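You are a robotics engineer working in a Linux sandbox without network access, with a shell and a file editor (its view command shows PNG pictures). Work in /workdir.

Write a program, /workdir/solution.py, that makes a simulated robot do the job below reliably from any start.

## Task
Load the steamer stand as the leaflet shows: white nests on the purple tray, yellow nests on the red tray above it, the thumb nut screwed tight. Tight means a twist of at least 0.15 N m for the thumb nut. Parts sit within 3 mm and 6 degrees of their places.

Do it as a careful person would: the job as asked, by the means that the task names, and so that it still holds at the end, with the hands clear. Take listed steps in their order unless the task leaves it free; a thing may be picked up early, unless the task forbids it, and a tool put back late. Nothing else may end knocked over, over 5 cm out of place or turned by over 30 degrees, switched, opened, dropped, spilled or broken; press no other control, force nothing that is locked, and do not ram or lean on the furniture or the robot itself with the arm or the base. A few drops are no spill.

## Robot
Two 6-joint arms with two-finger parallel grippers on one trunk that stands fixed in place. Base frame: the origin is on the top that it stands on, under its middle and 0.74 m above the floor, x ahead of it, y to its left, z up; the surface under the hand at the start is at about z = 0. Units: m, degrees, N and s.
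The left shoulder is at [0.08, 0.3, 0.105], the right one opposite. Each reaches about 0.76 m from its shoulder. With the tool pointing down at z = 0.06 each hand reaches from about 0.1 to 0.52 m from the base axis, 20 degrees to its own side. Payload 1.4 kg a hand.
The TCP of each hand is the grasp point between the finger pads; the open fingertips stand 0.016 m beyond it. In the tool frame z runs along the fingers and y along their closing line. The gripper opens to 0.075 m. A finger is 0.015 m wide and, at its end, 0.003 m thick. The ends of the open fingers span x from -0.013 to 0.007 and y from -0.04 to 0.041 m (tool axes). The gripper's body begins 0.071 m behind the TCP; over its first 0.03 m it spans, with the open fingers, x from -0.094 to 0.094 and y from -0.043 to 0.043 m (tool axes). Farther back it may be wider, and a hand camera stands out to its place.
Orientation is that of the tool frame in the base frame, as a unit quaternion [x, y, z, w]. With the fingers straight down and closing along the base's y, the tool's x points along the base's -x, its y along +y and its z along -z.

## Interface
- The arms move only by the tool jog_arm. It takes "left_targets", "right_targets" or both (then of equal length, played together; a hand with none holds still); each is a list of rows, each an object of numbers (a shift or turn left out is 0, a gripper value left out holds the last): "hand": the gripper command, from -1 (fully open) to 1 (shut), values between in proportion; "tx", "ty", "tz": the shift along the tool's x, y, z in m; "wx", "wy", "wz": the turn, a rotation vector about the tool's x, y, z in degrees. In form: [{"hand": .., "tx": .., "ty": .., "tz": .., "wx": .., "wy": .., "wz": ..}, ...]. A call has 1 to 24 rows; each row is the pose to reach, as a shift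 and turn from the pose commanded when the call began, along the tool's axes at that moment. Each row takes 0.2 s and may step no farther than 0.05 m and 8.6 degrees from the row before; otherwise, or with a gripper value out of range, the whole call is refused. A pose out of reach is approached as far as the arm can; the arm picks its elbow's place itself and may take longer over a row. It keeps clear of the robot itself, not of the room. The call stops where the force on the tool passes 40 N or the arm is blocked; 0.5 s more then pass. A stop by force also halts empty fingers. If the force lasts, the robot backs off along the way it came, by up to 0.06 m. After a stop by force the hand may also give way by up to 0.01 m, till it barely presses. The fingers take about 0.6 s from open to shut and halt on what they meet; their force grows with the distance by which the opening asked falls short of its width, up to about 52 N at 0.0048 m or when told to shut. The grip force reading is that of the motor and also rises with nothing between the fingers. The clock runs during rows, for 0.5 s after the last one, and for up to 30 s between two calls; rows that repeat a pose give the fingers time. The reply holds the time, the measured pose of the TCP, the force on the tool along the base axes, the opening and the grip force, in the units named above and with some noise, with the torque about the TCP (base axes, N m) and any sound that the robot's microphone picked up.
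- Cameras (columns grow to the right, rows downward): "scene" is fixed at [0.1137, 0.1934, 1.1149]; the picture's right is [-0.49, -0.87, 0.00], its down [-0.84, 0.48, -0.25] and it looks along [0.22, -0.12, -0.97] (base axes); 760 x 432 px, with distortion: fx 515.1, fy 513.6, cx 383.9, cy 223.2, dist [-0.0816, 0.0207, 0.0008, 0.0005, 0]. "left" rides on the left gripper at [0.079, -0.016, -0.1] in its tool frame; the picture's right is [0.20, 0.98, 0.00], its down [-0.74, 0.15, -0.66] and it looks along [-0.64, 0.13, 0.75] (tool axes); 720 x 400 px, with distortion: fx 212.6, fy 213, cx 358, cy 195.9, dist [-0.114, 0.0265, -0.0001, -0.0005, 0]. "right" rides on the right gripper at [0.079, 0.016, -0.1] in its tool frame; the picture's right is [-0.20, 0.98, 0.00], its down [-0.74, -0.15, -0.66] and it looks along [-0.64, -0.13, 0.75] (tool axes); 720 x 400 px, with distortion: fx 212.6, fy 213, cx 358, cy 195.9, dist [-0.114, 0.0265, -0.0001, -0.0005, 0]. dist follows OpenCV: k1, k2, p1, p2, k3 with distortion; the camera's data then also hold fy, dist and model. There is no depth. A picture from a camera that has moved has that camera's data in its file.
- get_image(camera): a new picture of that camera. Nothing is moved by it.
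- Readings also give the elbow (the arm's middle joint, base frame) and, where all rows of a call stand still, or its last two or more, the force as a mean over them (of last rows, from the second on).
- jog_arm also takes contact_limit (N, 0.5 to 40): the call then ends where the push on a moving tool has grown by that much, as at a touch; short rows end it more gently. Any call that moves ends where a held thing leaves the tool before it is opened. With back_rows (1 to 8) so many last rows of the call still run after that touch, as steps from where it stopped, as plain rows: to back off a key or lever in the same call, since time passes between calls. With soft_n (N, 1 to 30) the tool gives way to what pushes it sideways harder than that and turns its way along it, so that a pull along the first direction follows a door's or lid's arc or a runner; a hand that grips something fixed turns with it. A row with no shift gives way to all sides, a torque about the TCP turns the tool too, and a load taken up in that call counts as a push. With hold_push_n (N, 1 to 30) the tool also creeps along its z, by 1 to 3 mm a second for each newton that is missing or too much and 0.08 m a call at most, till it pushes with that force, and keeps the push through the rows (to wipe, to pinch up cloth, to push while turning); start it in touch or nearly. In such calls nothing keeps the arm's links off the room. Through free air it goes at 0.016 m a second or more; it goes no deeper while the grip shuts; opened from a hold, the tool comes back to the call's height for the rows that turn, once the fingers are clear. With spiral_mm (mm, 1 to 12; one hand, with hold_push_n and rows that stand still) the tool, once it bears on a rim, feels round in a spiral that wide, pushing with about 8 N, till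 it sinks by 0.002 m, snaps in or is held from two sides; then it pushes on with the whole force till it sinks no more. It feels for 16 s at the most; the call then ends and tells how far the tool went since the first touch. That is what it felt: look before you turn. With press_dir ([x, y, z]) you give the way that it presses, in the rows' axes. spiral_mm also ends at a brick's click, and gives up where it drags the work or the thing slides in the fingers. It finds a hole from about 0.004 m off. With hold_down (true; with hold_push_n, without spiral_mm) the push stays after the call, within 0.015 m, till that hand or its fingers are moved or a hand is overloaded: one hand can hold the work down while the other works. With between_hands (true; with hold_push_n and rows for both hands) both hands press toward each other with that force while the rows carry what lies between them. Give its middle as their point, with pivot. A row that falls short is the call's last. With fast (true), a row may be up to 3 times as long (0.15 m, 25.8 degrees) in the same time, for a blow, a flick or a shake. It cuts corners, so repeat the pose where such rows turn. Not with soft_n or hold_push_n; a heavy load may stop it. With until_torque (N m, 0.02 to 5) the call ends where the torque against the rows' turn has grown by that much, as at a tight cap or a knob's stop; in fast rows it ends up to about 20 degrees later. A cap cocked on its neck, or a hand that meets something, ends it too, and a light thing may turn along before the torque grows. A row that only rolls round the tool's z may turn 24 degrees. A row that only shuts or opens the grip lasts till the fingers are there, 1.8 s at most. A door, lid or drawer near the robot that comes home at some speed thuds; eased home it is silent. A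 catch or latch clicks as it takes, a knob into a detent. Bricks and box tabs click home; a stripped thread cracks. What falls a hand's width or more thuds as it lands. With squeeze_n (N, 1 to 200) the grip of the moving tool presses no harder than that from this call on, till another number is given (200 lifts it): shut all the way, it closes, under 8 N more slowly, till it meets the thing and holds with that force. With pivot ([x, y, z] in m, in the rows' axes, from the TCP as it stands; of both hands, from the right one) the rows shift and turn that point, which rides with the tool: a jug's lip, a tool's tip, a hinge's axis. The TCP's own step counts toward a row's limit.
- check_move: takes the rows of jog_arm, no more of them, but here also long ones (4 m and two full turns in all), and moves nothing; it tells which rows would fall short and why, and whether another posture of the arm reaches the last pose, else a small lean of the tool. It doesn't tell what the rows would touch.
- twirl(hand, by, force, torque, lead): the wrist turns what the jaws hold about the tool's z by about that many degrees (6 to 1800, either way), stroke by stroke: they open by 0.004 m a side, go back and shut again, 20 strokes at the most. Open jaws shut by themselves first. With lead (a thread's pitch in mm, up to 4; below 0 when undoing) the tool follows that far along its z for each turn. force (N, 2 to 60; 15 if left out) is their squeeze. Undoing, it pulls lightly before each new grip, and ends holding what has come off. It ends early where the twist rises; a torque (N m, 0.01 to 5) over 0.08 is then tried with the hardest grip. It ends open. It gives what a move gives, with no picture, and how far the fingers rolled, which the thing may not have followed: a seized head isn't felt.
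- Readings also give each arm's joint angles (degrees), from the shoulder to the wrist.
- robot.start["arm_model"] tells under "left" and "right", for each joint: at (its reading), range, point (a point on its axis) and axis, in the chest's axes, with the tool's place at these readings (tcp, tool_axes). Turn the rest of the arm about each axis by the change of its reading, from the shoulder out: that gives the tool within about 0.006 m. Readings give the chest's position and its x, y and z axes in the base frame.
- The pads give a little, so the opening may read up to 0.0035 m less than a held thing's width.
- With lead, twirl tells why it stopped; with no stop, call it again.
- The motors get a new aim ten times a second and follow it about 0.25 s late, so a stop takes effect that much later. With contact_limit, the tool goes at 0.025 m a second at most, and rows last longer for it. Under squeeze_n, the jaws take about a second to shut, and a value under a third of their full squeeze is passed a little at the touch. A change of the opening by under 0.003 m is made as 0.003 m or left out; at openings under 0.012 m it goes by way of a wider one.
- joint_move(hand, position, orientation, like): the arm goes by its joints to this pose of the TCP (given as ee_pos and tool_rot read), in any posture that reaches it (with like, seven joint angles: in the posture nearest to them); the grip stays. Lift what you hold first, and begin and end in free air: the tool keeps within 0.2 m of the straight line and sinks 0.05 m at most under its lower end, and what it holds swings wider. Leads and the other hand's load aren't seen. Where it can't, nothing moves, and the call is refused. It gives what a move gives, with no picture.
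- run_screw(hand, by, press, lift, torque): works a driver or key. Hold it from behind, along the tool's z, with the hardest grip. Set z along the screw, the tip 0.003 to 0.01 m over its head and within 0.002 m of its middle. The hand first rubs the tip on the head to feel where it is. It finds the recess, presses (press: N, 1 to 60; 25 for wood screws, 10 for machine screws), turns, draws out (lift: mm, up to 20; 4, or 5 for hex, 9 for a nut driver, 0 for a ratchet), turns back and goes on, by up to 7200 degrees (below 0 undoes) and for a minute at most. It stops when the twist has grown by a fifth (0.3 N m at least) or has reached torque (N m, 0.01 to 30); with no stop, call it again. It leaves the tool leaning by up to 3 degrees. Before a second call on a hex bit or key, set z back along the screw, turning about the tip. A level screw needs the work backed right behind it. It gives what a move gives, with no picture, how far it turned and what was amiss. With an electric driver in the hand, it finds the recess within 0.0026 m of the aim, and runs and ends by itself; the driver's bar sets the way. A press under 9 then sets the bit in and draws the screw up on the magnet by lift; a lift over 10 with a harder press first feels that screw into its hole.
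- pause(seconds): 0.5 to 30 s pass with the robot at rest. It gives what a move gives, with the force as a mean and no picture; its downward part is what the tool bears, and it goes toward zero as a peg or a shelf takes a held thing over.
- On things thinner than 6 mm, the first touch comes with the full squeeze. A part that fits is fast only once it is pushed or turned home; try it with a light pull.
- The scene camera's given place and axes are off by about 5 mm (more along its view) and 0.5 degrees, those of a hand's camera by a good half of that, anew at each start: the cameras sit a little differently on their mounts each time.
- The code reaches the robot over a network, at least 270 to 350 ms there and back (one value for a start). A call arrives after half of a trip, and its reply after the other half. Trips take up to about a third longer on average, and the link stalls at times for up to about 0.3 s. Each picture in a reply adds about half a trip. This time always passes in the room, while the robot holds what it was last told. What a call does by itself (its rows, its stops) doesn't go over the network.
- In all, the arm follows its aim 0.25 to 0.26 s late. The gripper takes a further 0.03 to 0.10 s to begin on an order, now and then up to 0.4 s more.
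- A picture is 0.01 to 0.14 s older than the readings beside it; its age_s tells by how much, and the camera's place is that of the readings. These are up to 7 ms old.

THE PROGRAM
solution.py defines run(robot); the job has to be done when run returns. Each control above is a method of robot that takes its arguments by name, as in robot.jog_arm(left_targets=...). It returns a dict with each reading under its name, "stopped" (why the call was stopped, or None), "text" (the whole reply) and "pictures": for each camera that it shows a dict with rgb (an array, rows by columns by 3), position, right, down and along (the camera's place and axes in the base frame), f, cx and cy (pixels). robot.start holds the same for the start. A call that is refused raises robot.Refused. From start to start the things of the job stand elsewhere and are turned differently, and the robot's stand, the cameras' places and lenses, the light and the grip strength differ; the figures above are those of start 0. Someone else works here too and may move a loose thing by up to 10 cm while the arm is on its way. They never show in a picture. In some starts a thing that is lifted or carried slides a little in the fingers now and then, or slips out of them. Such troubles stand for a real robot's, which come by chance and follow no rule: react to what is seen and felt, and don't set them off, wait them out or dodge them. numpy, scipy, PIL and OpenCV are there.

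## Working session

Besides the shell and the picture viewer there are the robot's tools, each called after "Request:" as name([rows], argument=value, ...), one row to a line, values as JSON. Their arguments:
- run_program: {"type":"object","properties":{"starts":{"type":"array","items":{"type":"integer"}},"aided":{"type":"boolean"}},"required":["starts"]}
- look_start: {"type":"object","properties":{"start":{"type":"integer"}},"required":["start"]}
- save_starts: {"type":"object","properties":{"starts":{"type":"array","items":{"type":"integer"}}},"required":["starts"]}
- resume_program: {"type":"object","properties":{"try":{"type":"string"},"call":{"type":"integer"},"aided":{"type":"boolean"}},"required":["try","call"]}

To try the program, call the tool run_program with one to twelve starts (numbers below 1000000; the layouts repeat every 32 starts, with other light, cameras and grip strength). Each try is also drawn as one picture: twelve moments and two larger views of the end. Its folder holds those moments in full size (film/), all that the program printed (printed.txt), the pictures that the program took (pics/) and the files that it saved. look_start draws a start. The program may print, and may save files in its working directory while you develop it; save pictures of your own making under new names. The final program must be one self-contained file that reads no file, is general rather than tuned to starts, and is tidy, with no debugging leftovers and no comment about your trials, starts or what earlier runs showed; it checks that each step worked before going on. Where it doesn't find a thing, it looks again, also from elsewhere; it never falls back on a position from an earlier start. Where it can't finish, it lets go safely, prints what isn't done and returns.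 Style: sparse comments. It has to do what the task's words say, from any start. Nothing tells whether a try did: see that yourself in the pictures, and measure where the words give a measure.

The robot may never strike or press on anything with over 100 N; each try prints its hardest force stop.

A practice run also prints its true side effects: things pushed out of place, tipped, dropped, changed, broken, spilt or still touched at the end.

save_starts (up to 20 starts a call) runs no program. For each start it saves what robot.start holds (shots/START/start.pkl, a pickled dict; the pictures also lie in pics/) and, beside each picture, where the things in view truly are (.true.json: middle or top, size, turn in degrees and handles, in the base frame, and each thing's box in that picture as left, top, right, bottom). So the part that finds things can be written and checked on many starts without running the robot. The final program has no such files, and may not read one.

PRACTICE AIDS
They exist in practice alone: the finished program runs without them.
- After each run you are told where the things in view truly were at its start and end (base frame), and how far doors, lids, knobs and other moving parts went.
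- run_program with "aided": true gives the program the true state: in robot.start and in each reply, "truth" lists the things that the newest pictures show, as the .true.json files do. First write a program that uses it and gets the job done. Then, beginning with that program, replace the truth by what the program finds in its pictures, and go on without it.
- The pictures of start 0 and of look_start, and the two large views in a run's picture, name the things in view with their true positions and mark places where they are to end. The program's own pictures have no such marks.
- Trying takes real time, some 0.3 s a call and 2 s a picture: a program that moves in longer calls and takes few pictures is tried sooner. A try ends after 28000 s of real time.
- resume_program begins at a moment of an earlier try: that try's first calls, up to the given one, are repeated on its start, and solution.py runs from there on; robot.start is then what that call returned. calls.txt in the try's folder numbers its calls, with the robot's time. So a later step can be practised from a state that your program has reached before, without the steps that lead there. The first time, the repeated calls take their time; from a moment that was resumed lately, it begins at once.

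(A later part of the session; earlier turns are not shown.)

```bash
cd /workdir && cat src/g_plan.py src/f_eyes.py
```

```text
# ---------------------------------------------------------------- choosing grips

PAD = np.array([0, 0, .008])
TILTS, TURNS = np.arange(-30, 51, 5) * DEG, np.arange(36) * 10 * DEG
HOVER = .04
# Height of the pads on each kind of part, its width there, the squeeze (N) and the opening to take it.
GRIPS = {**dict.fromkeys(('purple', 'red'), (.042, 2 * HUB_R, 30, WIDE_OPEN)),
         **dict.fromkeys(('white', 'yellow'), (.0152, 2 * NEST_R, 5, WIDE_OPEN)),
         'nut': (.016, 2 * NUT_R, 25, .054)}


def grip_pose(kind, turn, tilt):
    """The tool's pose in the frame of the part that it holds.

    Fingers that point back toward the arm's foot stay short of the part's middle and use their corners.
    """
    short = np.interp(tilt, [-30 * DEG, -15 * DEG], [.009, 0])[..., None] * polar(turn)
    return tool_pose(GRIPS[kind][0] * UP + short, turn, tilt) @ motion(-PAD)


class Seat:
    """A place for a part: on another part (`base`), or on the table. It is neared from `lift` above."""

    def __init__(self, base, offset, lift=HOVER):
        self.base, self.offset, self.lift = base, offset, lift
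        self.height = offset[2, 3] + (base.seat.height if base and base.seat else 0)

    @property
    def pose(self):
        return self.offset if self.base is None else self.base.pose @ self.offset


class Planner(Cell):
    """Which arm takes which part, how, and to where."""

    def rate(self, arm, T, lift, width, without):
        """Cost of each tool pose and of the way down to it from `lift` above."""
        cost = np.full(T.shape[:-2], np.inf)
        out = T[..., :3, 3] - arm.base
        roll = wrap(heading_of(T) - bearing_of(out))
        use = (np.abs(roll) < 125 * DEG) & (norm(out) < .7)
        if not use.any():
            return cost
        low, reached = arm.solve(T[use])
        high, also = arm.solve(raised(T[use], lift), low)
        use[use] = reached = reached & also
        if not use.any():
            return cost
        Q = np.linspace(low[reached], high[reached], 3)
        gap = self.room.clearance(arm, Q, width, without=without, table=.015, alone=True).min(0)
        tight = np.where(gap > .002, ((.02 - gap).clip(0) / .008) ** 2, np.inf)
        cramped = (1 - np.minimum(Q - arm.low, arm.high - Q).min((0, 2)) / (12 * DEG)).clip(0) ** 2
        stretched = ((50 * DEG - Q[..., 2].min(0)).clip(0) / (12 * DEG)) ** 2
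        fingers = T[use][:, :3, 2]
        slanted = 5 * (1 + fingers[:, 2]) + 6 * (-.18 - (fingers * polar(heading_of(T[use]))).sum(1)).clip(0)
        blind = 3 * self.blind(arm, T[use], without)
        tried = sum(1.5 * np.exp(-(norm(Q[0] - q) / (20 * DEG)) ** 2) for who, q in self.mishaps if who is arm)
        cost[use] = tight + 2 * cramped + stretched + slanted + blind + tried + (roll[use] / (110 * DEG)) ** 2
        return cost

    def blind(self, arm, T, without):
        """At which tool poses something stands between the camera and the fingers."""
        eyes, pads = (T @ arm.lens())[:, :3, 3], (T @ motion(PAD))[:, :3, 3]
        cylinders = np.array(self.room.obstacles(arm, without, alone=True)) + [0, 0, .008, 0, .003]
        return hidden(pads + .033 * unit(eyes - pads), eyes, cylinders)

    def pick_costs(self, arm, part, pose):
        T = pose @ grip_pose(part.kind, TURNS, TILTS[:, None])
        edge_on = (TILTS[:, None] / (5 * DEG) - 6).clip(0) * (part.kind == 'nut')
        return self.rate(arm, T, HOVER, GRIPS[part.kind][3], [part] + self.under(pose)) + edge_on

    def under(self, pose):
        return [self.top(), self.all_of('stand')[0]] if pose[2, 3] > DISC_Z - .005 else []

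    def place_costs(self, arm, kind, seat, grips):
        return self.rate(arm, seat.pose @ grips, seat.lift, GRIPS[kind][1] + .008, self.under(seat.pose))

    def seat_costs(self, arm, kind, seat):
        """For each grip (tilt, turn), the cost of the best way to bring the part to its seat."""
        costs = self.place_costs(arm, kind, seat, grip_pose(kind, TURNS, TILTS[:, None]))
        if kind in ('white', 'yellow') and seat.base:
            # A hand that is tilted far sees its nest edge-on.
            costs += 1.5 * (TILTS[:, None] / (5 * DEG) - 7).clip(0) ** 2
        ways = 4 if kind in ('purple', 'red') and seat.base else len(TURNS)
        return np.tile(costs.reshape(len(TILTS), ways, -1).min(1), ways)

    def table_seats(self, part, between):
        """Free places on the table for this part, those nearest to the point `between` first."""
        x, y = grid(np.arange(.16, .5, .02), np.arange(self.span[0] + part.radius, self.span[1] - part.radius, .02))
        spots = vec(x, y, 0)
        gap = np.minimum(looked_up(self.room.clutter, spots), self.room.leaflet_gap(spots) - .05)
        for other in self.parts:
            if other is not part:
                berth = other.radius + .015 * (other.kind == 'stand')
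                gap = np.minimum(gap, norm((spots - other.place)[:, :2]) - berth)
        for arm in self.arms.values():
            gap = np.minimum(gap, norm(spots - arm.base) - .08)
        gap -= part.radius
        cost = np.where(gap > .008, norm(spots - between) + 5 * (.04 - gap).clip(0), np.inf)
        seats = []
        while len(seats) < 12 and np.isfinite(cost.min()):
            seats.append(Seat(None, upright(spots[cost.argmin()])))
            cost[norm(spots - spots[cost.argmin()]) < .05] = np.inf
        return seats

    def stopover(self, part, picks, near, onward, enough):
        """The best place on the table for a part to wait: its whole cost, the seat, and the cost of each grip."""
        best = np.inf, None, None
        for seat in self.table_seats(part, near):
            there = picks + [self.seat_costs(arm, part.kind, seat) for arm in self.arms.values()]
            cost = there.min() + onward(seat.pose)
            if cost < best[0]:
                best = cost, seat, there
            if best[0] < enough:
                break
        return best

    def move(self, part, seat, costs):
        if not np.isfinite(costs.min()):
            raise Trouble(f'no way to bring the {NAMES[part.kind]} to its place')
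        k, tilt, turn = np.unravel_index(costs.argmin(), costs.shape)
        note('chosen', part.kind, list(self.arms)[k], 'tilt %.0f' % (TILTS[tilt] / DEG), 'cost %.1f' % costs.min(), part.place, '->', seat.pose[:3, 3])  #D
        return list(self.arms.values())[k], part, grip_pose(part.kind, TURNS[turn], TILTS[tilt]), seat

    def all_pick_costs(self, part, pose):
        return np.array([self.pick_costs(arm, part, pose) for arm in self.arms.values()])

    def front_of(self, costs):
        """The spot before the arm that has the lowest of these costs."""
        return list(self.arms.values())[costs.min((1, 2)).argmin()].base + [.26, 0, 0]

    def plan(self, kind):
        """The next move as (arm, part, grip, seat). Its seat is on the table if the part must change hands or grip."""
        parts, seats = self.loose(kind), self.seats_for(kind)
        picks = np.array([self.all_pick_costs(part, part.pose) for part in parts])
        places = np.array([[self.seat_costs(arm, kind, seat) for arm in self.arms.values()] for seat in seats])
        direct = picks[:, None] + places
        relayed = picks.min((1, 2, 3))[:, None] + places.min((1, 2, 3)) + 6
        costs = np.minimum(direct.min((2, 3, 4)), relayed)
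        pairs = zip(*linear_sum_assignment(np.minimum(costs, 1e3)))
        i, j = min(pairs, key=lambda pair: costs[pair] - .9 * min(50, places[pair[1]].min()))
        note('plan', kind, np.round(direct.min((2, 3, 4)), 1).tolist(), np.round(relayed, 1).tolist(), i, j)  #D
        if direct[i, j].min() > relayed[i, j]:
            cost, seat, there = self.stopover(
                parts[i], picks[i], (self.front_of(picks[i]) + self.front_of(places[j])) / 2,
                lambda pose: (self.all_pick_costs(parts[i], pose) + places[j]).min(), relayed[i, j])
            if cost + 2 < direct[i, j].min():
                return self.move(parts[i], seat, there)
        return self.move(parts[i], seats[j], direct[i, j])

    def make_room(self):
        """A move for a part that would be hard to get at once the trays are on the stand, or None."""
        stud = Seat(self.all_of('stand')[0], upright((DISC_Z + 2 * TRAY_H) * UP))
        onto_stud = np.array([self.seat_costs(arm, 'nut', stud) for arm in self.arms.values()])

        def later(part, pose):
            heights = [DISC_Z + .005, DISC_Z + TRAY_H + .005][:1 if part.kind == 'white' else 2]
            self.parts += [Part('red', upright(self.top().place * [1, 1, 0] + height * UP)) for height in heights]
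            costs = self.all_pick_costs(part, pose)
            del self.parts[-len(heights):]
            return (costs + onto_stud).min() - onto_stud.min() if part.kind == 'nut' else costs.min()

        for part in self.loose('white') + self.loose('yellow') + self.loose('nut'):
            if norm((part.place - self.top().place)[:2]) < .28 and (stay := later(part, part.pose)) > 3:
                picks = self.all_pick_costs(part, part.pose)
                note('hemmed in', part.kind, part.place, 'now %.1f later %.1f' % (picks.min(), stay))  #D
                if picks.min() + 2 < stay:
                    cost, seat, there = self.stopover(
                        part, picks, self.front_of(picks), lambda pose: later(part, pose), picks.min() + 1)
                    if cost + 1 < stay:
                        return self.move(part, seat, there)

    def righting(self, part):
        """A move that turns a tipped part as far toward upright as one grip allows."""
        body, opening = lying(part.kind, part.lean), GRIPS[part.kind][3]
        middle = apply(body, np.mean([height for _, height in RIMS[part.kind][-2:]]) * UP)
        middle[2] = max(middle[2], .0135)
        grips = tool_pose(middle, TURNS[::18] if part.lean % 180 else TURNS, TILTS[:, None]) @ motion(-PAD)
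        picks = {arm: self.rate(arm, part.pose @ grips, HOVER, opening, [part]) for arm in self.arms.values()}
        arm = min(picks, key=lambda arm: picks[arm].min(1).clip(0, 10).sum())
        seats = self.table_seats(part, arm.base + [.33, 0, 0])[:6]
        ends = tool_pose(.017 * UP, TURNS, TILTS[:, None]) @ motion(-PAD)
        places = np.reshape([self.rate(arm, seat.pose @ ends, HOVER, opening, [part]) for seat in seats],
                            (-1, *ends.shape[:2]))
        leans = lean_of(ends[:, None, None, 0] @ inverse(grips) @ body) / DEG
        askew = np.interp(leans, [10, 100, 180], [0, 22, 120])
        costs = places.min((0, 2), initial=np.inf)[:, None, None] + picks[arm] + askew
        if not np.isfinite(costs.min()):
            raise Trouble(f'no way to set the {NAMES[part.kind]} upright')
        end, tilt, turn = np.unravel_index(costs.argmin(), costs.shape)
        seat, heading = np.unravel_index(places[:, end].argmin(), places[:, end].shape)
        pose = seats[seat].pose @ resting(part.kind, ends[end, heading] @ inverse(grips[tilt, turn]) @ body)
        note('righting', part.kind, part.lean, arm.name, 'tilts', TILTS[[tilt, end]] / DEG, 'to lean %.0f' % (lean_of(pose) / DEG), 'costs', picks[arm][tilt, turn], places[seat, end, heading], pose[:3, 3])  #D
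        return arm, part, grips[tilt, turn], Seat(None, pose)

    def seats_for(self, kind):
        """The seats of this kind that are still empty."""
        top = self.top()
        if kind in ('white', 'yellow'):
            taken = [part.seat.offset[:3, 3] for part in self.stack if part.kind == kind]
            return [Seat(top, upright(pocket + (FLOOR_Z + .0007) * UP), .035) for pocket in pockets(np.eye(4))
                    if all(norm((pocket - place)[:2]) > .01 for place in taken)]
        seat = Seat(top, upright((TRAY_H if top.is_tray else DISC_Z) * UP, top.square))
        seat.lift = STUD_Z + .012 - seat.height
        return [seat]


# ---------------------------------------------------------------- finding things

WANTED = {'stand': 1, 'purple': 1, 'red': 1, 'white': 4, 'yellow': 4, 'nut': 1}
TABLE_MIDDLE = np.array([.3, 0, 0])
LARGE = ('stand', 'purple', 'red')
LEAST_SCORES = {'stand': .45, 'purple': .25, 'red': .25}
# Bearings and rolls of the raised hand at which its camera sees all of its side of the table.
LOOKOUTS = np.array([(75, 100), (30, 100), (-25, 100), (-55, -80), (-10, -80), (35, -80)]) * DEG


class Cell:
    """The robot with what it knows of the table: looking, measuring and getting about."""

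    def __init__(self, robot):
        self.robot = robot
        self.arms = {name: Arm(robot, name) for name in ('left', 'right')}
        self.survey = Survey(self.arms.values())
        self.room = Room(self.arms)
        self.parts, self.stack, self.span = self.room.parts, [], [-.3, .3]
        self.false_alarms, self.mishaps, self.fallen = [], [], set()
        self.dice, self.looks = np.random.default_rng(0), 0

    def all_of(self, kind):
        return [part for part in self.parts if part.kind == kind]

    def loose(self, kind):
        return [part for part in self.all_of(kind) if part.seat is None]

    def top(self):
        """The uppermost tray on the stand, or the bare stand."""
        return (self.all_of('stand') + [part for part in self.stack if part.is_tray])[-1]

    def update(self):
        """Let all parts follow the survey, the stack that they lie on, or the hand that holds them."""
        for part in self.parts:
            if part.mark is not None:
                part.pose = part.mark.pose
        for tray in reversed([part for part in self.stack if part.is_tray]):
            tray.seat.base.pose = tray.pose @ inverse(tray.seat.offset)
        for part in self.stack:
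            part.pose = part.seat.pose
        for arm in self.arms.values():
            if arm.load is not None:
                arm.load.held = arm.lens() @ arm.hold
                arm.load.pose = arm.tool() @ arm.load.held

    def other(self, arm):
        return self.arms['left' if arm.name == 'right' else 'right']

    def look(self, arm):
        picture = self.robot.get_image(camera=arm.name)['pictures'][arm.name]
        arm.q = arm.solve(camera_pose(picture) @ inverse(arm.mount), arm.q, False, -DEG)[0]
        view = View(arm, picture)
        self.looks += 1
        self.update()
        for each in self.arms.values():
            centres, radii = each.spheres(each.q)
            view.cover(centres, radii + (.001 if each is arm else .012))
            view.cover(each.base + vec(0, np.linspace(-.08, .08, 5), 0), [.05] * 5)
        view.cover(vec(0, 0, np.linspace(0, .3, 9)), [.05] * 9)
        return view

    def look_from(self, arm, q):
        self.travel(arm, q, WIDE_OPEN)
        arm.rest()
        return self.look(arm)

    def look_round(self):
        """Pictures of the whole table, from high up."""
        views = []
        for arm in self.arms.values():
            self.park(self.other(arm))
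            postures = [self.raised_posture(arm, *lookout) for lookout in arm.side * LOOKOUTS]
            gaps = self.room.clearance(arm, np.array(postures), WIDE_OPEN)
            mine = [self.look_from(arm, q) for q, gap in zip(postures, gaps) if gap > min(.02, .9 * gaps.max())]
            change = wood_gains(mine)
            arm.gains *= change
            for view in mine:
                view.rgb *= change
            views += mine
        return views

    def covers(self, part):
        """Cylinders that may hide the edges of this part."""
        found = [(x, y, radius + .002, bottom, top + .001) for other in self.parts if other is not part
                 for x, y, radius, bottom, top in other.cylinders() if top > part.place[2] + FLOOR_Z + .003]
        if part.is_tray or part.kind == 'stand':
            x, y, radius, bottom, top = part.cylinders()[1]
            found.append((x, y, radius + .002, bottom, top))
        return found

    def match(self, view, part, guess, spans):
        """A good fit of the part's outline, starting from `guess`, or None."""
        doubt = self.survey.doubt(view, guess) + part.stray * np.array([0, 0, .003, .07, .07, 0])
        turn = .1 if part.is_tray or part.lean else .001
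        spread = np.r_[.015, .015, 2 * doubt[2] + .001, 2 * doubt[3:5] + .5 * DEG, turn]
        before, part.pose = part.pose, guess
        fit = view.fit(part.shape, guess, spread, spans, self.covers(part))
        if part.is_tray and part.seat and fit.sought < 50:
            fit = view.fit('laden', guess, spread, spans, self.covers(part))
        part.pose = before
        miss = twist(inverse(guess) @ view.pose @ fit.pose)
        sound = fit.good(.62 if part.kind == 'nut' else .55, 35 if part.is_tray else 27)
        note('match', view.arm.name, part.kind, fit.found, fit.sought, miss[:3] * 1000, miss[3:] / DEG, sound)  #D
        return fit if sound and (np.abs(miss) < 3 * spread + [0, 0, .001, 2 * DEG, 2 * DEG, 0]).all() else None

    def guesses(self, view, part, reach, level):
        """Rough poses for a part that may have been moved, the nearest first."""
        rivals = [other.place for other in self.all_of(part.kind) if other is not part and other.held is None]
        poses = [pose for score, pose in spot([view], part.kind, part.place, reach, level) if score > .3]
        poses = sorted(poses, key=lambda pose: norm(pose[:3, 3] - part.place))[:4]
        for pose in poses + [part.pose] * (part.radius <= NEST_R):
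            turn = wrap(yaw_of(pose) - yaw_of(part.pose), np.pi / 2) if part.is_tray else 0
            guess = upright(pose[:3, 3], yaw_of(part.pose) + turn)
            if part.radius <= NEST_R:
                guess = view.snap(part.shape, guess)
            if all(norm((guess[:3, 3] - rival)[:2]) > part.radius for rival in rivals):
                yield guess

    def measure(self, view, part, reach=.14):
        """Find the part in the view, near where it was. Gives how far off it was, or None."""
        level = part.seat.height if part.seat else part.place[2] * part.stray
        fit = self.match(view, part, part.pose, (4, 3, 2, 2)) if part.seat or part.mark or part.stray else None
        for guess in [] if fit else self.guesses(view, part, reach, level):
            fit = self.match(view, part, guess, (6, 4, 3, 2, 2))
            if fit:
                break
        if fit is None:
            return None
        seen, part.last_seen = view.pose @ fit.pose, self.looks
        off = norm((seen - part.pose)[:2, 3])
        if part.stray:
            part.pose, part.stray = seen, seen[2, 3] > .003 or lean_of(seen) > (3 if part.is_tray else 8) * DEG
            level = 0.
        if not part.stray:
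            slack = part.mark and .003 + 3 * norm(self.survey.doubt(view, seen, part.mark)[:2])
            if part.mark is None or norm((seen - part.mark.pose)[:2, 3]) > slack * max(1, norm(fit.pose[:3, 3]) / .25):
                part.mark = Mark(seen, level)
            self.survey.add(view, part.mark, fit)
        self.update()
        note('measured', view.arm.name, part.kind, 'off %.1f' % (off * 1000), 'from %.2f' % norm(fit.pose[:3, 3]), 'mark', part.mark and self.survey.marks.index(part.mark), against_truth(self, part))  #D
        return off

    def missing(self, kinds=WANTED):
        return [kind for kind in kinds if len(self.all_of(kind)) < WANTED[kind]]

    def is_free(self, part):
        """Whether a part can lie there: within reach, and clear of the others unless one has fallen."""
        others = [other for other in self.parts if other.kind == part.kind or not part.place[2]
                  and (other.seat or not {part.kind, other.kind} & self.fallen)]
        apart = all(norm((part.place - other.place)[:2]) > other.radius + part.radius - .012 for other in others)
        reach = min(norm(part.place - arm.base) for arm in self.arms.values())
        return apart and .06 < reach < .7 and part.place[0] > .03 and self.room.leaflet_gap(part.place) > 0

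    def worth(self, kind, score, place):
        """A find counts for less where a closer look has failed, and far from the stand, where other work lies."""
        failed = sum(kind == k and norm(place - p) < .03 for k, p in self.false_alarms)
        far = max([norm(place - stand.place) - (.3 if kind == 'nut' else .45) for stand in self.all_of('stand')] + [0])
        return score - .2 * failed - min(.4, 1.5 * far)

    def scan(self, views, kinds=WANTED, former=()):
        """Add the likeliest finds in these views for the missing parts, which may still be at their former places."""
        for kind in self.missing(kinds):
            covers = [cylinder for part in self.parts for cylinder in part.cylinders()]
            spots = spot(views, kind, TABLE_MIDDLE, .8, 0., covers)
            if self.stack and kind in self.fallen & {'white', 'yellow'}:
                spots += spot(views, kind, self.top().place, TRAY_R, self.top().place[2] + .007)
            finds = [(self.worth(kind, score, pose[:3, 3]), Part(kind, pose)) for score, pose in spots]
            finds += [(LEAST_SCORES.get(kind, .5) + .01, part) for part in former if part.kind == kind]
            for score, part in sorted(finds, key=lambda find: -find[0]):
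                score > .33 and note('find', kind, '%.2f' % score, self.is_free(part), against_truth(self, part))  #D
                if score > LEAST_SCORES.get(kind, .35) and self.missing([kind]) and self.is_free(part):
                    part.stray = kind in self.fallen and all(norm(part.place - other.place) > .02 for other in former)
                    self.parts.append(part)

    def measure_large(self, views):
        """Measure the stand and the trays in all views, the nearest first. Gives those that none showed."""
        large = [part for part in self.parts if part.kind in LARGE and not part.stray
                 and not any(tray.is_tray and tray.seat.base is part for tray in self.stack)]
        sights = sorted(itertools.product(views, large), key=lambda sight: (
            not sight[1].is_tray, norm(sight[1].place - sight[0].pose[:3, 3])))
        seen = []
        for view, part in sights:
            if self.in_sight(view, part, .55) and self.measure(view, part) is not None:
                seen.append(part)
                for each in views:
                    each.pose = each.arm.eye(each.q)
        return [part for part in large if part not in seen]

    def take_stock(self):
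        """Find everything anew that is not on the stand."""
        views = self.look_round()
        former = [part for part in self.parts if not (part.seat or part.stray or part.lean or part.kind in LARGE)]
        self.parts[:] = [part for part in self.parts if part not in former]
        self.scan(views, LARGE)
        gone = [part for part in self.measure_large(views) if not part.seat]
        if gone:
            self.parts[:] = [part for part in self.parts if part not in gone]
            self.scan(views, LARGE, gone)
        self.room.chart(views)
        self.scan(views, WANTED, former)
        self.room.chart(views)
        sides = [part.place[1] + way * part.radius for part in self.parts for way in (-1, 1)] + self.span
        self.span = [min(sides), max(sides)]

    def search(self, kinds):
        """Look for what is missing of these kinds, from high up and then from closer by."""
        if self.missing(kinds):
            self.take_stock()
        for arm in self.arms.values():
            for bearing, reach in itertools.product((-45, 0, 45, -85), (.42, .2)):
                if not self.missing(kinds):
                    return
                self.park(self.other(arm))
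                q = self.viewpoints(arm, arm.base + reach * polar(arm.side * bearing * DEG), .25, .35)
                if len(q):
                    self.scan([self.look_from(arm, q[np.abs(q - arm.q).max(1).argmin()])], kinds)
        if self.missing(kinds):
            self.false_alarms.clear()
            raise Trouble(f'the {NAMES[self.missing(kinds)[0]]} is not to be found')

    def travel(self, arm, goal, width=None, short=0.):
        """Go to a posture by a clear way, or stop `short` of it."""
        if arm.adrift:
            arm.find_aim()
        if norm(goal - arm.q) > .5 * DEG:
            self.update()
            route = self.room.route(arm, goal, max(width or 0, arm.width))
            if route is None:
                self.mishaps.append((arm, goal))
                raise OutOfReach(f'there is no clear way for the {arm.name} arm')
            path, gap = route
            note('travel', arm.name, len(path), 'gap %.1f' % (gap[1:-1].min() * 1000))  #D
            places = arm.read_pose(path)[:, :3, 3]
            count = np.flatnonzero(np.r_[True, norm(places - places[-1]) >= short])[-1]
            if count > 2:
                arm.follow(path[:count], np.clip(.02 + 5 * gap[:count], .04, .19), width)

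    def raised_posture(self, arm, bearing, roll=0.):
        pose = tool_pose(arm.base + .26 * polar(bearing) + .27 * UP, bearing, 30 * DEG)
        return arm.solve(pose @ upright(np.zeros(3), roll))[0]

    def park(self, arm):
        q = self.raised_posture(arm, arm.side * 95 * DEG)
        if np.abs(q - arm.q).max() > 4 * DEG:
            self.travel(arm, q, WIDE_OPEN)

    def rise(self):
        """Take both hands straight up from where they start."""
        for arm in self.arms.values():
            arm.find_aim()
            place = arm.tool()[:3, 3]
            out = unit(place * [1, 1, 0] - arm.base)
            arm.glide(tool_pose(place * [1, 1, 0] + .02 * out + .25 * UP, bearing_of(out), 28 * DEG), .12, WIDE_OPEN)
            arm.follow(np.linspace(arm.q, self.raised_posture(arm, arm.side * 95 * DEG), 60), .22)

    def viewpoints(self, arm, target, near=.17, far=.27, count=400):
        """Clear postures from which the hand camera has the target in free sight."""
        bearing = bearing_of(target - arm.base)
        turn, tilt, roll, down, aside, distance = self.dice.uniform(
            [-1, -.1, -.6, .15, -.3, near], [1, .8, .6, .5, .3, far], (count, 6)).T
        T = tool_pose(np.zeros(3), bearing + turn, tilt) @ upright(np.zeros(3), roll)
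        sight = apply(arm.mount, unit(vec(aside, -down - .15, 1)) * distance[:, None])
        T[:, :3, 3] = target - (T[:, :3, :3] @ sight[..., None])[..., 0]
        q, reached = arm.solve(T, margin=6 * DEG)
        q = q[reached & (T[:, 2, 3] > .09)]
        if not len(q):
            return q
        gap = self.room.clearance(arm, q, WIDE_OPEN)
        q = q[gap > np.clip(.7 * gap.max(), .015, .03)]
        blockers = [c for c in self.room.obstacles(arm) if norm(target[:2] - c[:2]) > .01 or c[3] > STUD_Z]
        return q[~hidden(np.tile(target + .01 * UP, (len(q), 1)), arm.eye(q)[:, :3, 3], blockers)] if len(q) else q

    def watch(self, arm, part):
        """Look at a part from low down and afar. Gives how far off it was, or None if there is no such view."""
        for _ in range(4):
            q = self.viewpoints(arm, part.place + .02 * UP, .26, .42)
            if not len(q):
                continue
            try:
                view = self.look_from(arm, q[(np.abs(q - arm.q).max(1) + 6 * arm.eye(q)[:, 2, 3]).argmin()])
            except OutOfReach:
                continue
            if (off := self.measure(view, part)) is not None:
                return off

    def calibrate(self, arm):
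        """Look at the trays from the postures about which least is known, then at the stand, which both arms see."""
        trays, done = self.all_of('purple') + self.all_of('red'), 0
        self.park(self.other(arm))
        for _ in range(12):
            best = None
            for tray in trays:
                q = self.viewpoints(arm, tray.place)
                if len(q):
                    doubt = self.survey.novelty(arm, q, tray.pose) / (1 + .4 * np.abs(q - arm.q).max(1))
                    if best is None or doubt.max() > best[0]:
                        best = doubt.max(), q[doubt.argmax()]
            if best is None:
                break
            view = self.look_from(arm, best[1])
            seen = [self.measure(view, tray) for tray in trays if self.in_sight(view, tray, .36)]
            done += any(off is not None for off in seen)
            if done == 6:
                self.watch(arm, self.top())
                return
        raise Trouble(f'the {arm.name} camera did not see the trays')

    def in_sight(self, view, part, within):
        return norm(part.place - view.pose[:3, 3]) < within and view.shows(view.pixels(part.place), 40)
```

```bash
cd /workdir && cat src/h_hands.py src/i_nut.py
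```

```text
# ---------------------------------------------------------------- picking and placing

SEARCH = .0013 * np.sqrt(np.arange(8))[:, None] * polar(2.4 * np.arange(8))
# How far a small part and a tray are expected to shift and turn in the fingers; LEVEL keeps the height.
PLAY = np.array([.0001, .003, .002, .2 * DEG, .2 * DEG, .001])
TRAY_PLAY = np.array([.003, .003, .003, 4 * DEG, 4 * DEG, .1])
LEVEL = np.array([1, 1, .025, 1, 1, 1])


class Handler(Planner):
    """Picking up, carrying and setting down."""

    def lose(self, part):
        """Forget where a part is: it may have fallen anywhere."""
        self.parts.remove(part)
        self.stack[:] = [other for other in self.stack if other is not part]
        self.fallen.add(part.kind)

    def confirm(self, arm, part, within):
        """Measure the part with the hand's camera; it must be within so much of where it was.

        It may be hidden from this view if one of the last few showed it.
        """
        view = self.look(arm)
        off = self.measure(view, part)
        if off is None and self.looks > part.last_seen + 3:
            raise Unseen(f'the {NAMES[part.kind]} is not to be seen')
        if off is not None and off > within:
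            raise Moved(f'the {NAMES[part.kind]} has moved')
        return view

    def posture(self, arm, goal):
        q, reached = arm.solve(goal, margin=DEG)
        if not reached:
            raise OutOfReach(f'the {arm.name} arm cannot reach there')
        return q

    def approach(self, arm, part, offset, width=None):
        """Bring the tool to `offset` from the part, with a look at it before the last stretch."""
        self.park(self.other(arm))
        self.travel(arm, self.posture(arm, part.pose @ offset), width, short=.07)
        view = self.look(arm)
        if self.in_sight(view, part, .35) and (self.measure(view, part) or 0) > .02:
            raise Moved(f'the {NAMES[part.kind]} has moved')
        self.travel(arm, self.posture(arm, part.pose @ offset), width)
        return self.confirm(arm, part, .02)

    def hold_fit(self, arm, view, spread, swivels=(0,), slides=(0,)):
        """The best fit of the held part from guesses that have swivelled (degrees) and slid down."""
        part, tool = arm.load, view.pose @ inverse(arm.lens())
        guesses = [raised(tool @ motion(PAD, [0, swivel * DEG, 0]) @ motion(-PAD) @ part.held, -slide)
                   for swivel in swivels for slide in slides]
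        fits = [view.fit(part.kind, guess, spread, (5, 3, 2, 2), self.covers(part)) for guess in guesses]
        return max(fits, key=lambda fit: fit.found - 3 * min(fits.index(fit), 2))

    def accept_hold(self, arm, fit):
        part = arm.load
        change = twist(inverse(arm.hold) @ fit.pose)  #D
        note('hold', part.kind, [fit.found], fit.sought, change[:3] * 1000, change[3:] / DEG)  #D
        if fit.good(.57 if part.kind == 'nut' else .5, 20):
            arm.hold = fit.pose
            self.update()
            note('   held', against_truth(self, part), 'lean %.1f' % (lean_of(part.pose) / DEG), 'pad', apply(inverse(part.held), PAD) * 1000)  #D
        return arm.hold is fit.pose

    def find_hold(self, arm, view):
        """Measure how the part lies in the hand, where it may slide down or swivel. Gives whether it is there."""
        part = arm.load
        spread = TRAY_PLAY if part.is_tray else PLAY
        fit = self.hold_fit(arm, view, spread, slides=(0, .004, .008))
        if part.radius == NEST_R and (inverse(arm.hold) @ fit.pose)[2, 3] > .001:
            # Seen from above, a nest's height is doubtful, and it cannot have slid upward.
            fit = self.hold_fit(arm, view, PLAY * LEVEL)
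        if not fit.good(.65):
            swivels = [angle for angle in range(-40, 41, 8 if part.is_tray else 4) if abs(angle) > 4]
            swivelled = self.hold_fit(arm, view, spread, swivels, (0, .006))
            if swivelled.good(.62) and swivelled.found > fit.found + .25 * swivelled.sought:
                fit = swivelled
        if self.accept_hold(arm, fit):
            return True
        return fit.sought < 30 if part.is_tray else abs(arm.width - 2 * part.radius) < .0035

    def check_hold(self, arm, view):
        if not self.find_hold(arm, view):
            raise Trouble(f'the {NAMES[arm.load.kind]} is not seen in the hand')

    def pick(self, arm, part, grip):
        _, width, squeeze, opening = GRIPS[part.kind]
        try:
            self.approach(arm, part, raised(grip, HOVER), opening)
        except Unseen:
            self.parts.remove(part)
            self.false_alarms.append((part.kind, part.place))
            raise
        arm.glide(raised(part.pose @ grip, .018))
        self.confirm(arm, part, .006)
        arm.glide(part.pose @ grip)
        self.confirm(arm, part, .004)
        arm.settle(part.pose @ grip, PAD, (.0015, .0012, 2 * DEG), tries=4)
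        for _ in range(3):
            arm.grip(0, squeeze)
            if arm.width < width + .002:
                break
        note('gripped', part.kind, 'width %.1f' % (arm.width * 1000), arm.reply[arm.name + '_grip_force'])  #D
        if abs(arm.width - width) > .005:
            raise Trouble(f'the fingers missed the {NAMES[part.kind]}')
        if not part.is_tray and part.lean % 180 == 0:
            part.pose = part.pose @ upright(np.zeros(3), heading_of(arm.tool()) - yaw_of(part.pose))
        if part.lean:
            part.pose, part.lean = part.pose @ lying(part.kind, part.lean), 0
        held = inverse(arm.tool()) @ part.pose
        held[1, 3] -= apply(held, GRIPS[part.kind][0] * UP)[1]
        arm.load, arm.hold = part, inverse(arm.lens()) @ held
        part.mark, part.stray, part.last_seen = None, False, -np.inf
        if not part.is_tray:
            # The fingers have shifted the part a little, and only now is its height known.
            self.accept_hold(arm, self.hold_fit(arm, self.look(arm), PLAY * [4, 1, 1, .5, .5, 1] * LEVEL))
        arm.glide(raised(arm.tool(), HOVER - .005))
        self.check_hold(arm, self.look(arm))

    def best_turn(self, arm, seat):
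        """The turn on its seat at which the held part is best set down."""
        part = arm.load
        turns = upright(np.zeros(3), TURNS[::9] if part.is_tray and seat.base else np.arange(0, 360, 5) * DEG)
        costs = self.place_costs(arm, part.kind, seat, turns @ inverse(part.held))
        if not np.isfinite(costs.min()):
            raise Trouble(f'the {NAMES[part.kind]} cannot be set down from this grip')
        return turns[costs.argmin()]

    def let_go(self, arm, rise):
        part = arm.load
        self.update()
        arm.grip(GRIPS[part.kind][1] + .009)
        arm.load, part.held = None, None
        arm.glide(raised(arm.tool(), rise))

    def lower(self, arm, seat):
        """Lower the held part with the shoulder alone, until it rests. Gives how far over its seat that is."""
        part = arm.load
        for _ in range(3):
            arm.glide_shoulder(arm.lowered(arm.q, part.held[:3, 3], seat.height - .0015)[1])
            self.update()
            if part.place[2] < seat.height + .0012:
                break
        note('lowered', (part.place - seat.pose[:3, 3]) * 1000, arm.reply[arm.name + '_ft_force'])  #D
        return part.place[2] - seat.height

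    def start_on_stud(self, arm, goal):
        """Line the held part up with the stud and lower it. Gives whether it went over the tip."""
        part = arm.load
        arm.settle(goal, part.held[:3, 3], (.0005, .001, 2 * DEG), hovering=True)
        arm.glide_shoulder(arm.lowered(arm.q, part.held[:3, 3], STUD_Z - .009)[1])
        self.check_hold(arm, self.look(arm))
        note('on stud', (part.place - (goal @ part.held)[:3, 3]) * 1000, arm.reply[arm.name + '_ft_force'])  #D
        return part.place[2] < STUD_Z - .0035 and lean_of(part.pose) < 9 * DEG

    def set_down(self, arm, seat):
        """Put the held part on the table."""
        part = arm.load
        spot_pose = seat.pose @ self.best_turn(arm, seat)
        self.park(self.other(arm))
        self.travel(arm, self.posture(arm, raised(spot_pose @ inverse(part.held), HOVER)))
        self.find_hold(arm, self.look(arm))
        arm.glide(raised(spot_pose @ inverse(part.held), .008))
        rests_high = self.lower(arm, seat) > .004
        self.let_go(arm, HOVER)
        if lean_of(spot_pose) > DEG:
            self.fallen.add(part.kind)
            part.pose, part.stray = upright(apply(part.pose, .01 * UP) * [1, 1, 0]), True
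        else:
            part.pose, part.stray = upright(part.place * [1, 1, rests_high], yaw_of(part.pose)), rests_high
            self.confirm(arm, part, .02)

    def examine(self, part):
        """Look at a fallen nest or nut from several sides, to see whether it has tipped over."""
        arm, views = min(self.arms.values(), key=lambda arm: norm(part.place - arm.base)), []
        self.park(self.other(arm))
        for steepness in (-1, 8, -1):
            sides = [bearing_of(view.pose[:3, 3] - part.place) for view in views]
            views += filter(None, [self.look_from_new_side(arm, part.place + .01 * UP, sides, steepness)])
        if views:
            DEV.setdefault('exams', []).append((part.kind, part.place, [(v.q, v.pose, v.rgb.astype(np.uint8), v.clear, v.focal, v.middle, v.bend) for v in views], true_of(part.kind, part.place), self.covers(part)))  #D
            share, lean, pose = attitude(views, part.kind, part.place * [1, 1, 0], self.covers(part))
            if share > .6:
                part.pose, part.lean, part.stray, part.mark = pose, lean, False, None
            note('EXAMINE', part.kind, '%.2f' % share, lean, against_truth(self, part))  #D

    def seat_nest(self, arm, seat):
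        nest, tray = arm.load, seat.base
        turn = self.best_turn(arm, seat)

        def goal(aside):
            return motion(aside) @ seat.pose @ turn @ inverse(nest.held)

        tray.mark = None
        self.check_hold(arm, self.approach(arm, tray, inverse(tray.pose) @ goal((seat.lift - .005) * UP)))
        for aside in 1.2 * SEARCH[[0, 0, 1, 2, 3, 4]]:
            arm.hover(goal(aside), .011)
            self.check_hold(arm, self.confirm(arm, tray, .006))
            arm.settle(goal(aside), nest.held[:3, 3], (.0005, .001, 2 * DEG), hovering=True)
            if self.lower(arm, seat) < .002 and norm((nest.place - seat.pose[:3, 3])[:2]) < .0018 + norm(aside):
                break
        else:
            raise Trouble(f'the {NAMES[nest.kind]} does not go into its ring')
        self.let_go(arm, .035)
        nest.seat = seat
        self.stack.append(nest)
        if not self.settled(self.confirm(arm, tray, .01), nest):
            self.inspect(arm, [nest], 0)

    def settled(self, view, nest):
        """Whether the view tells if a nest is in its ring. If it is out, it counts as loose again."""
        spread = np.array([.004, .004, .0003, .5 * DEG, .5 * DEG, .001])
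        fit = view.fit(nest.kind, nest.pose, spread, (6, 4, 2, 2), self.covers(nest))
        if not fit.good(.58):
            fit = view.fit(nest.kind, view.snap(nest.kind, nest.pose, .016), spread, (4, 3, 2, 2), self.covers(nest))
        seen = view.pose @ fit.pose
        off = norm((seen - nest.pose)[:2, 3])
        note('NEST', fit.found, fit.sought, (seen - nest.pose)[:3, 3] * 1000, 'lean %.1f' % (lean_of(seen) / DEG), against_truth(self, nest), against_truth(self, self.top()))  #D
        if not (fit.good(.58, 38) and off < .0027 or fit.good(.7, 50) and off > .0035):
            return False
        if off > .003:
            print(f'a {NAMES[nest.kind]} is out of its ring')
            self.stack.remove(nest)
            nest.pose, nest.seat, nest.stray = seen, None, True
        return True

    def inspect(self, arm, nests, least=2):
        """Look down on the top tray, at least so many times, until each of these nests has been made out."""
        tray, sides = self.top(), []
        self.park(self.other(arm))
        for turn in range(10):
            if len(sides) >= least and not nests:
                return
            target = nests[turn % len(nests)] if nests and (sides or not least) else tray
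            view = self.look_from_new_side(arm, target.place + SHAPES[target.kind][-1][1] * UP, sides, 8)
            if view and self.measure(view, tray) is not None:
                sides.append(bearing_of(view.pose[:3, 3] - tray.place))
                nests = [nest for nest in nests if not self.settled(view, nest)]
        if not sides:
            raise Unseen(f'the {NAMES[tray.kind]} is not to be seen')
        for nest in nests:
            print(f'a {NAMES[nest.kind]} does not show in its ring')
            self.lose(nest)

    def look_from_new_side(self, arm, target, sides, steepness):
        """A close view from a bearing that differs from `sides`, the steeper the higher `steepness` is."""
        q = self.viewpoints(arm, target, .15, .24)
        if len(q):
            rays = unit(arm.eye(q)[:, :3, 3] - target)
            new = np.abs(wrap(bearing_of(rays)[:, None] - np.array(sides), np.pi / 2)).min(1, initial=25 * DEG)
            merit = new / (25 * DEG) - .3 * np.abs(q - arm.q).max(1) + steepness * rays[:, 2]
            return self.look_from(arm, q[merit.argmax()])

    def study_stand(self, arm):
        """Measure the stand from several sides: the turn of its square post, or the nests on its top tray."""
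        stand, sides, votes = self.top(), [], []
        stand.mark = None
        if stand.is_tray:
            return self.inspect(arm, [part for part in self.stack if part.seat.base is stand and part.kind != 'nut'])
        self.park(self.other(arm))
        for _ in range(6):
            view = self.look_from_new_side(arm, stand.place + .05 * UP, sides, -1)
            off = view and self.measure(view, stand)
            if off is None:
                continue
            if off > .008:
                sides, votes = [], []
            sides.append(bearing_of(view.pose[:3, 3] - stand.place))
            votes.append(post_votes(view, stand.place))
            note('votes', votes[-1].argmax(), '%.1f' % np.ptp(votes[-1]))  #D
            if len(votes) == 3:
                stand.square = POST_YAWS[sum(votes).argmax()] - yaw_of(stand.pose)
                note('stand', against_truth(self, stand), 'square %.0f' % (stand.square / DEG))  #D
                return
        raise Unseen('the stand is not to be seen')

    def seat_tray(self, arm, seat):
        tray = arm.load
        turn = self.best_turn(arm, seat)

        def goal(height, yaw=0., aside=np.zeros(3)):
            seated = seat.pose @ turn @ upright(np.zeros(3), yaw) @ inverse(tray.held)
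            return motion(aside) @ raised(seated, height - seat.height)

        def sinks_to(height, yaw=0.):
            arm.glide(goal(height, yaw), .03, free=False)
            self.check_hold(arm, self.look(arm))
            note('down', '%.3f' % height, '%.0f' % (yaw / DEG), twist(inverse(goal(height) @ tray.held) @ tray.pose) * np.repeat([1000, 1 / DEG], 3), arm.reply[arm.name + '_ft_force'], against_truth(self, seat.base))  #D
            return tray.place[2] < height + .004

        def turned():
            return wrap(yaw_of(tray.pose) - yaw_of(seat.pose @ turn))

        self.travel(arm, self.posture(arm, goal(STUD_Z + .012)))
        mark = seat.base.mark
        if (self.watch(self.other(arm), seat.base) or 0) > .015:
            raise Moved('the stand has moved')
        seat.base.mark = mark
        for aside in 1.5 * SEARCH[:5]:
            self.check_hold(arm, self.look(arm))
            arm.hover(goal(STUD_Z - .001, 0, aside), .009)
            if self.start_on_stud(arm, goal(STUD_Z - .001, 0, aside)):
                break
        else:
            raise Trouble(f'the {NAMES[tray.kind]} does not go over the stud')
        if not any(sinks_to(POST_Z - .012, yaw * DEG) or tray.place[2] < POST_Z - .004
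                   for yaw in (0, 4, -4, 9, -9, 15, -15, 22, -22)):
            raise Trouble(f'the {NAMES[tray.kind]} does not go onto the post')
        entry, stops = turned(), []
        for way in (7 * DEG, -7 * DEG):
            sinks_to(POST_Z - .018, entry + way)
            stops.append(turned())
        yaw = np.mean(stops)
        for height in np.linspace(POST_Z - .018, seat.height, 3)[1:]:
            if not any(sinks_to(height - .001, yaw + wiggle * DEG) for wiggle in (0, 3, -3, 0)):
                raise Trouble(f'the {NAMES[tray.kind]} sticks on the post')
        self.let_go(arm, STUD_Z - seat.height - .02)
        seat.offset, tray.seat, seat.base.mark = seat.offset @ turn @ upright(np.zeros(3), yaw), seat, None
        self.stack.append(tray)
        tray.pose = seat.pose
        self.confirm(arm, tray, .02)


# ---------------------------------------------------------------- the thumb nut

NUT_OPENING = GRIPS['nut'][3]


class Screwer(Handler):
    """The arms cannot point straight down at the stud, so a tilted hand swings round it, stroke by stroke."""

    def seat_nut(self, arm, seat):
        nut, tray = arm.load, seat.base
        turn = self.best_turn(arm, seat)

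        def goal(height, aside=np.zeros(3)):
            return motion(aside) @ raised(seat.pose @ turn @ inverse(nut.held), height - seat.height)

        tray.mark = None
        self.check_hold(arm, self.approach(arm, tray, inverse(tray.pose) @ goal(STUD_Z + .018)))
        # From the hand's camera, the held nut looks about a millimetre nearer than it is.
        for aside in SEARCH - .0011 * polar(heading_of(arm.tool())):
            arm.hover(goal(STUD_Z - .001, aside), .008)
            self.check_hold(arm, self.confirm(arm, tray, .005))
            if self.start_on_stud(arm, goal(STUD_Z - .001, aside)):
                break
        else:
            raise Trouble('the thumb nut does not go over the stud')
        arm.glide(goal(THREAD_Z - .002), .02, free=False)
        arm.rest()
        self.let_go(arm, .002)
        seat.offset, nut.seat = raised(seat.offset, THREAD_Z - seat.height), seat
        self.stack.append(nut)
        self.nut_gap(self.confirm(arm, tray, .005))
        arm.glide(raised(arm.tool(), .02), width=NUT_OPENING)

    def nut_gap(self, view):
        """How far the nut stands above the red tray's hub."""
        nut = self.all_of('nut')[0]
        fit = view.fit('nut', nut.pose, np.array([.0007, .0007, .003, DEG, DEG, .001]), (4, 3, 2, 2))
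        if fit.good(.5, 20):
            nut.seat.offset[2, 3] = max(TRAY_H, (inverse(nut.seat.base.pose) @ view.pose @ fit.pose)[2, 3])
            self.update()
        note('gap', fit.found, fit.sought, '%.2f' % (((inverse(nut.seat.base.pose) @ view.pose @ fit.pose)[2, 3] - TRAY_H) * 1000), against_truth(self, nut), against_truth(self, self.top()))  #D
        return nut.seat.offset[2, 3] - TRAY_H

    def nut_grasp(self, heading, tilt):
        return upright(self.all_of('nut')[0].place) @ grip_pose('nut', heading, tilt)

    def best_swing(self):
        """The arm, tilt and first heading that give the longest clockwise stroke, and its angle."""
        nut, options = self.all_of('nut')[0], []
        for arm in self.arms.values():
            headings = bearing_of(nut.place - arm.base) + np.arange(80, -81, -5) * DEG
            tilts = TILTS[TILTS > 17 * DEG]
            grasps = self.nut_grasp(headings, tilts[:, None])
            costs = self.rate(arm, grasps, .004, NUT_OPENING + .006, [nut, self.top()])
            for tilt, row in zip(tilts, costs):
                fine = row < 1.6 + 5 * (1 - np.cos(tilt))
                for first, last in np.flatnonzero(np.diff(np.r_[0, fine, 0])).reshape(-1, 2):
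                    if last - first > 6:
                        options.append((arm, tilt, headings[first], headings[first] - headings[last - 1]))
        if not options:
            raise Trouble('no hand can turn the thumb nut')
        return max(options, key=lambda option: option[3] - option[1])

    def swing(self, arm, start, angle, speed, **options):
        """Turn the tool from the pose `start` round the stud."""
        axis = self.top().place
        turns = upright(axis, np.linspace(0, angle, 3 + int(abs(angle) / (2 * DEG)))) @ motion(-axis)
        path, reached = arm.solve(turns @ start, margin=DEG)
        if not reached.all():
            raise OutOfReach(f'the {arm.name} arm cannot swing round the stud')
        arm.follow(path, speed, **options)

    def stroke(self, arm, tilt, heading, angle, speed, torque):
        """Take the nut from `heading` and turn it. Gives whether the twist rose to `torque`, and the gap before."""
        nut, here = self.all_of('nut')[0], heading_of(arm.tool())
        self.swing(arm, self.nut_grasp(here, tilt), wrap(heading - here), .22)
        gap = self.nut_gap(self.confirm(arm, self.top(), .006))
        arm.settle(self.nut_grasp(heading, tilt), PAD, (.0015, .002, 2 * DEG), tries=2)
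        arm.grip(0, 30)
        if arm.width < 2 * NUT_R - .006:
            self.lose(nut)
            raise Trouble('the thumb nut is not on the stud')
        resisted = False
        try:
            self.swing(arm, raised(arm.tool(), .002 * np.sign(angle)), angle, speed, free=False, until_torque=torque)
        except Resisted:
            resisted = True
        note('stroke', 'width %.1f' % (arm.width * 1000), 'turned %.0f' % (wrap(heading_of(arm.tool()) - heading) / DEG), resisted, arm.reply[arm.name + '_moment'], arm.reply[arm.name + '_ft_force'], against_truth(self, nut))  #D
        arm.grip(NUT_OPENING)
        if arm.adrift:
            arm.find_aim()
        return resisted, gap

    def tighten(self):
        """Run the nut down in quick strokes, then twist it slowly to twice the torque that counts as tight."""
        tray = self.top()
        arm, tilt, heading, angle = self.best_swing()
        note('swing', arm.name, np.array([tilt, heading, angle]) / DEG)  #D
        middle = heading - angle / 2
        self.approach(arm, tray, inverse(tray.pose) @ raised(self.nut_grasp(middle, tilt), .025), NUT_OPENING)
        arm.glide(self.nut_grasp(middle, tilt))
        for _ in range(int(3600 * DEG / angle)):
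            snug, gap = self.stroke(arm, tilt, heading, -angle, .2, .2)
            if snug and gap > .0025:
                print('the thumb nut binds before it is down; turning it back')
                self.stroke(arm, tilt, heading - angle, angle, .2, .4)
            elif snug and self.stroke(arm, tilt, middle + 12 * DEG, -24 * DEG, .042, .3)[0]:
                self.tight = True
                return arm.glide(raised(arm.tool(), .025))
        raise Trouble('the thumb nut does not come tight')
```

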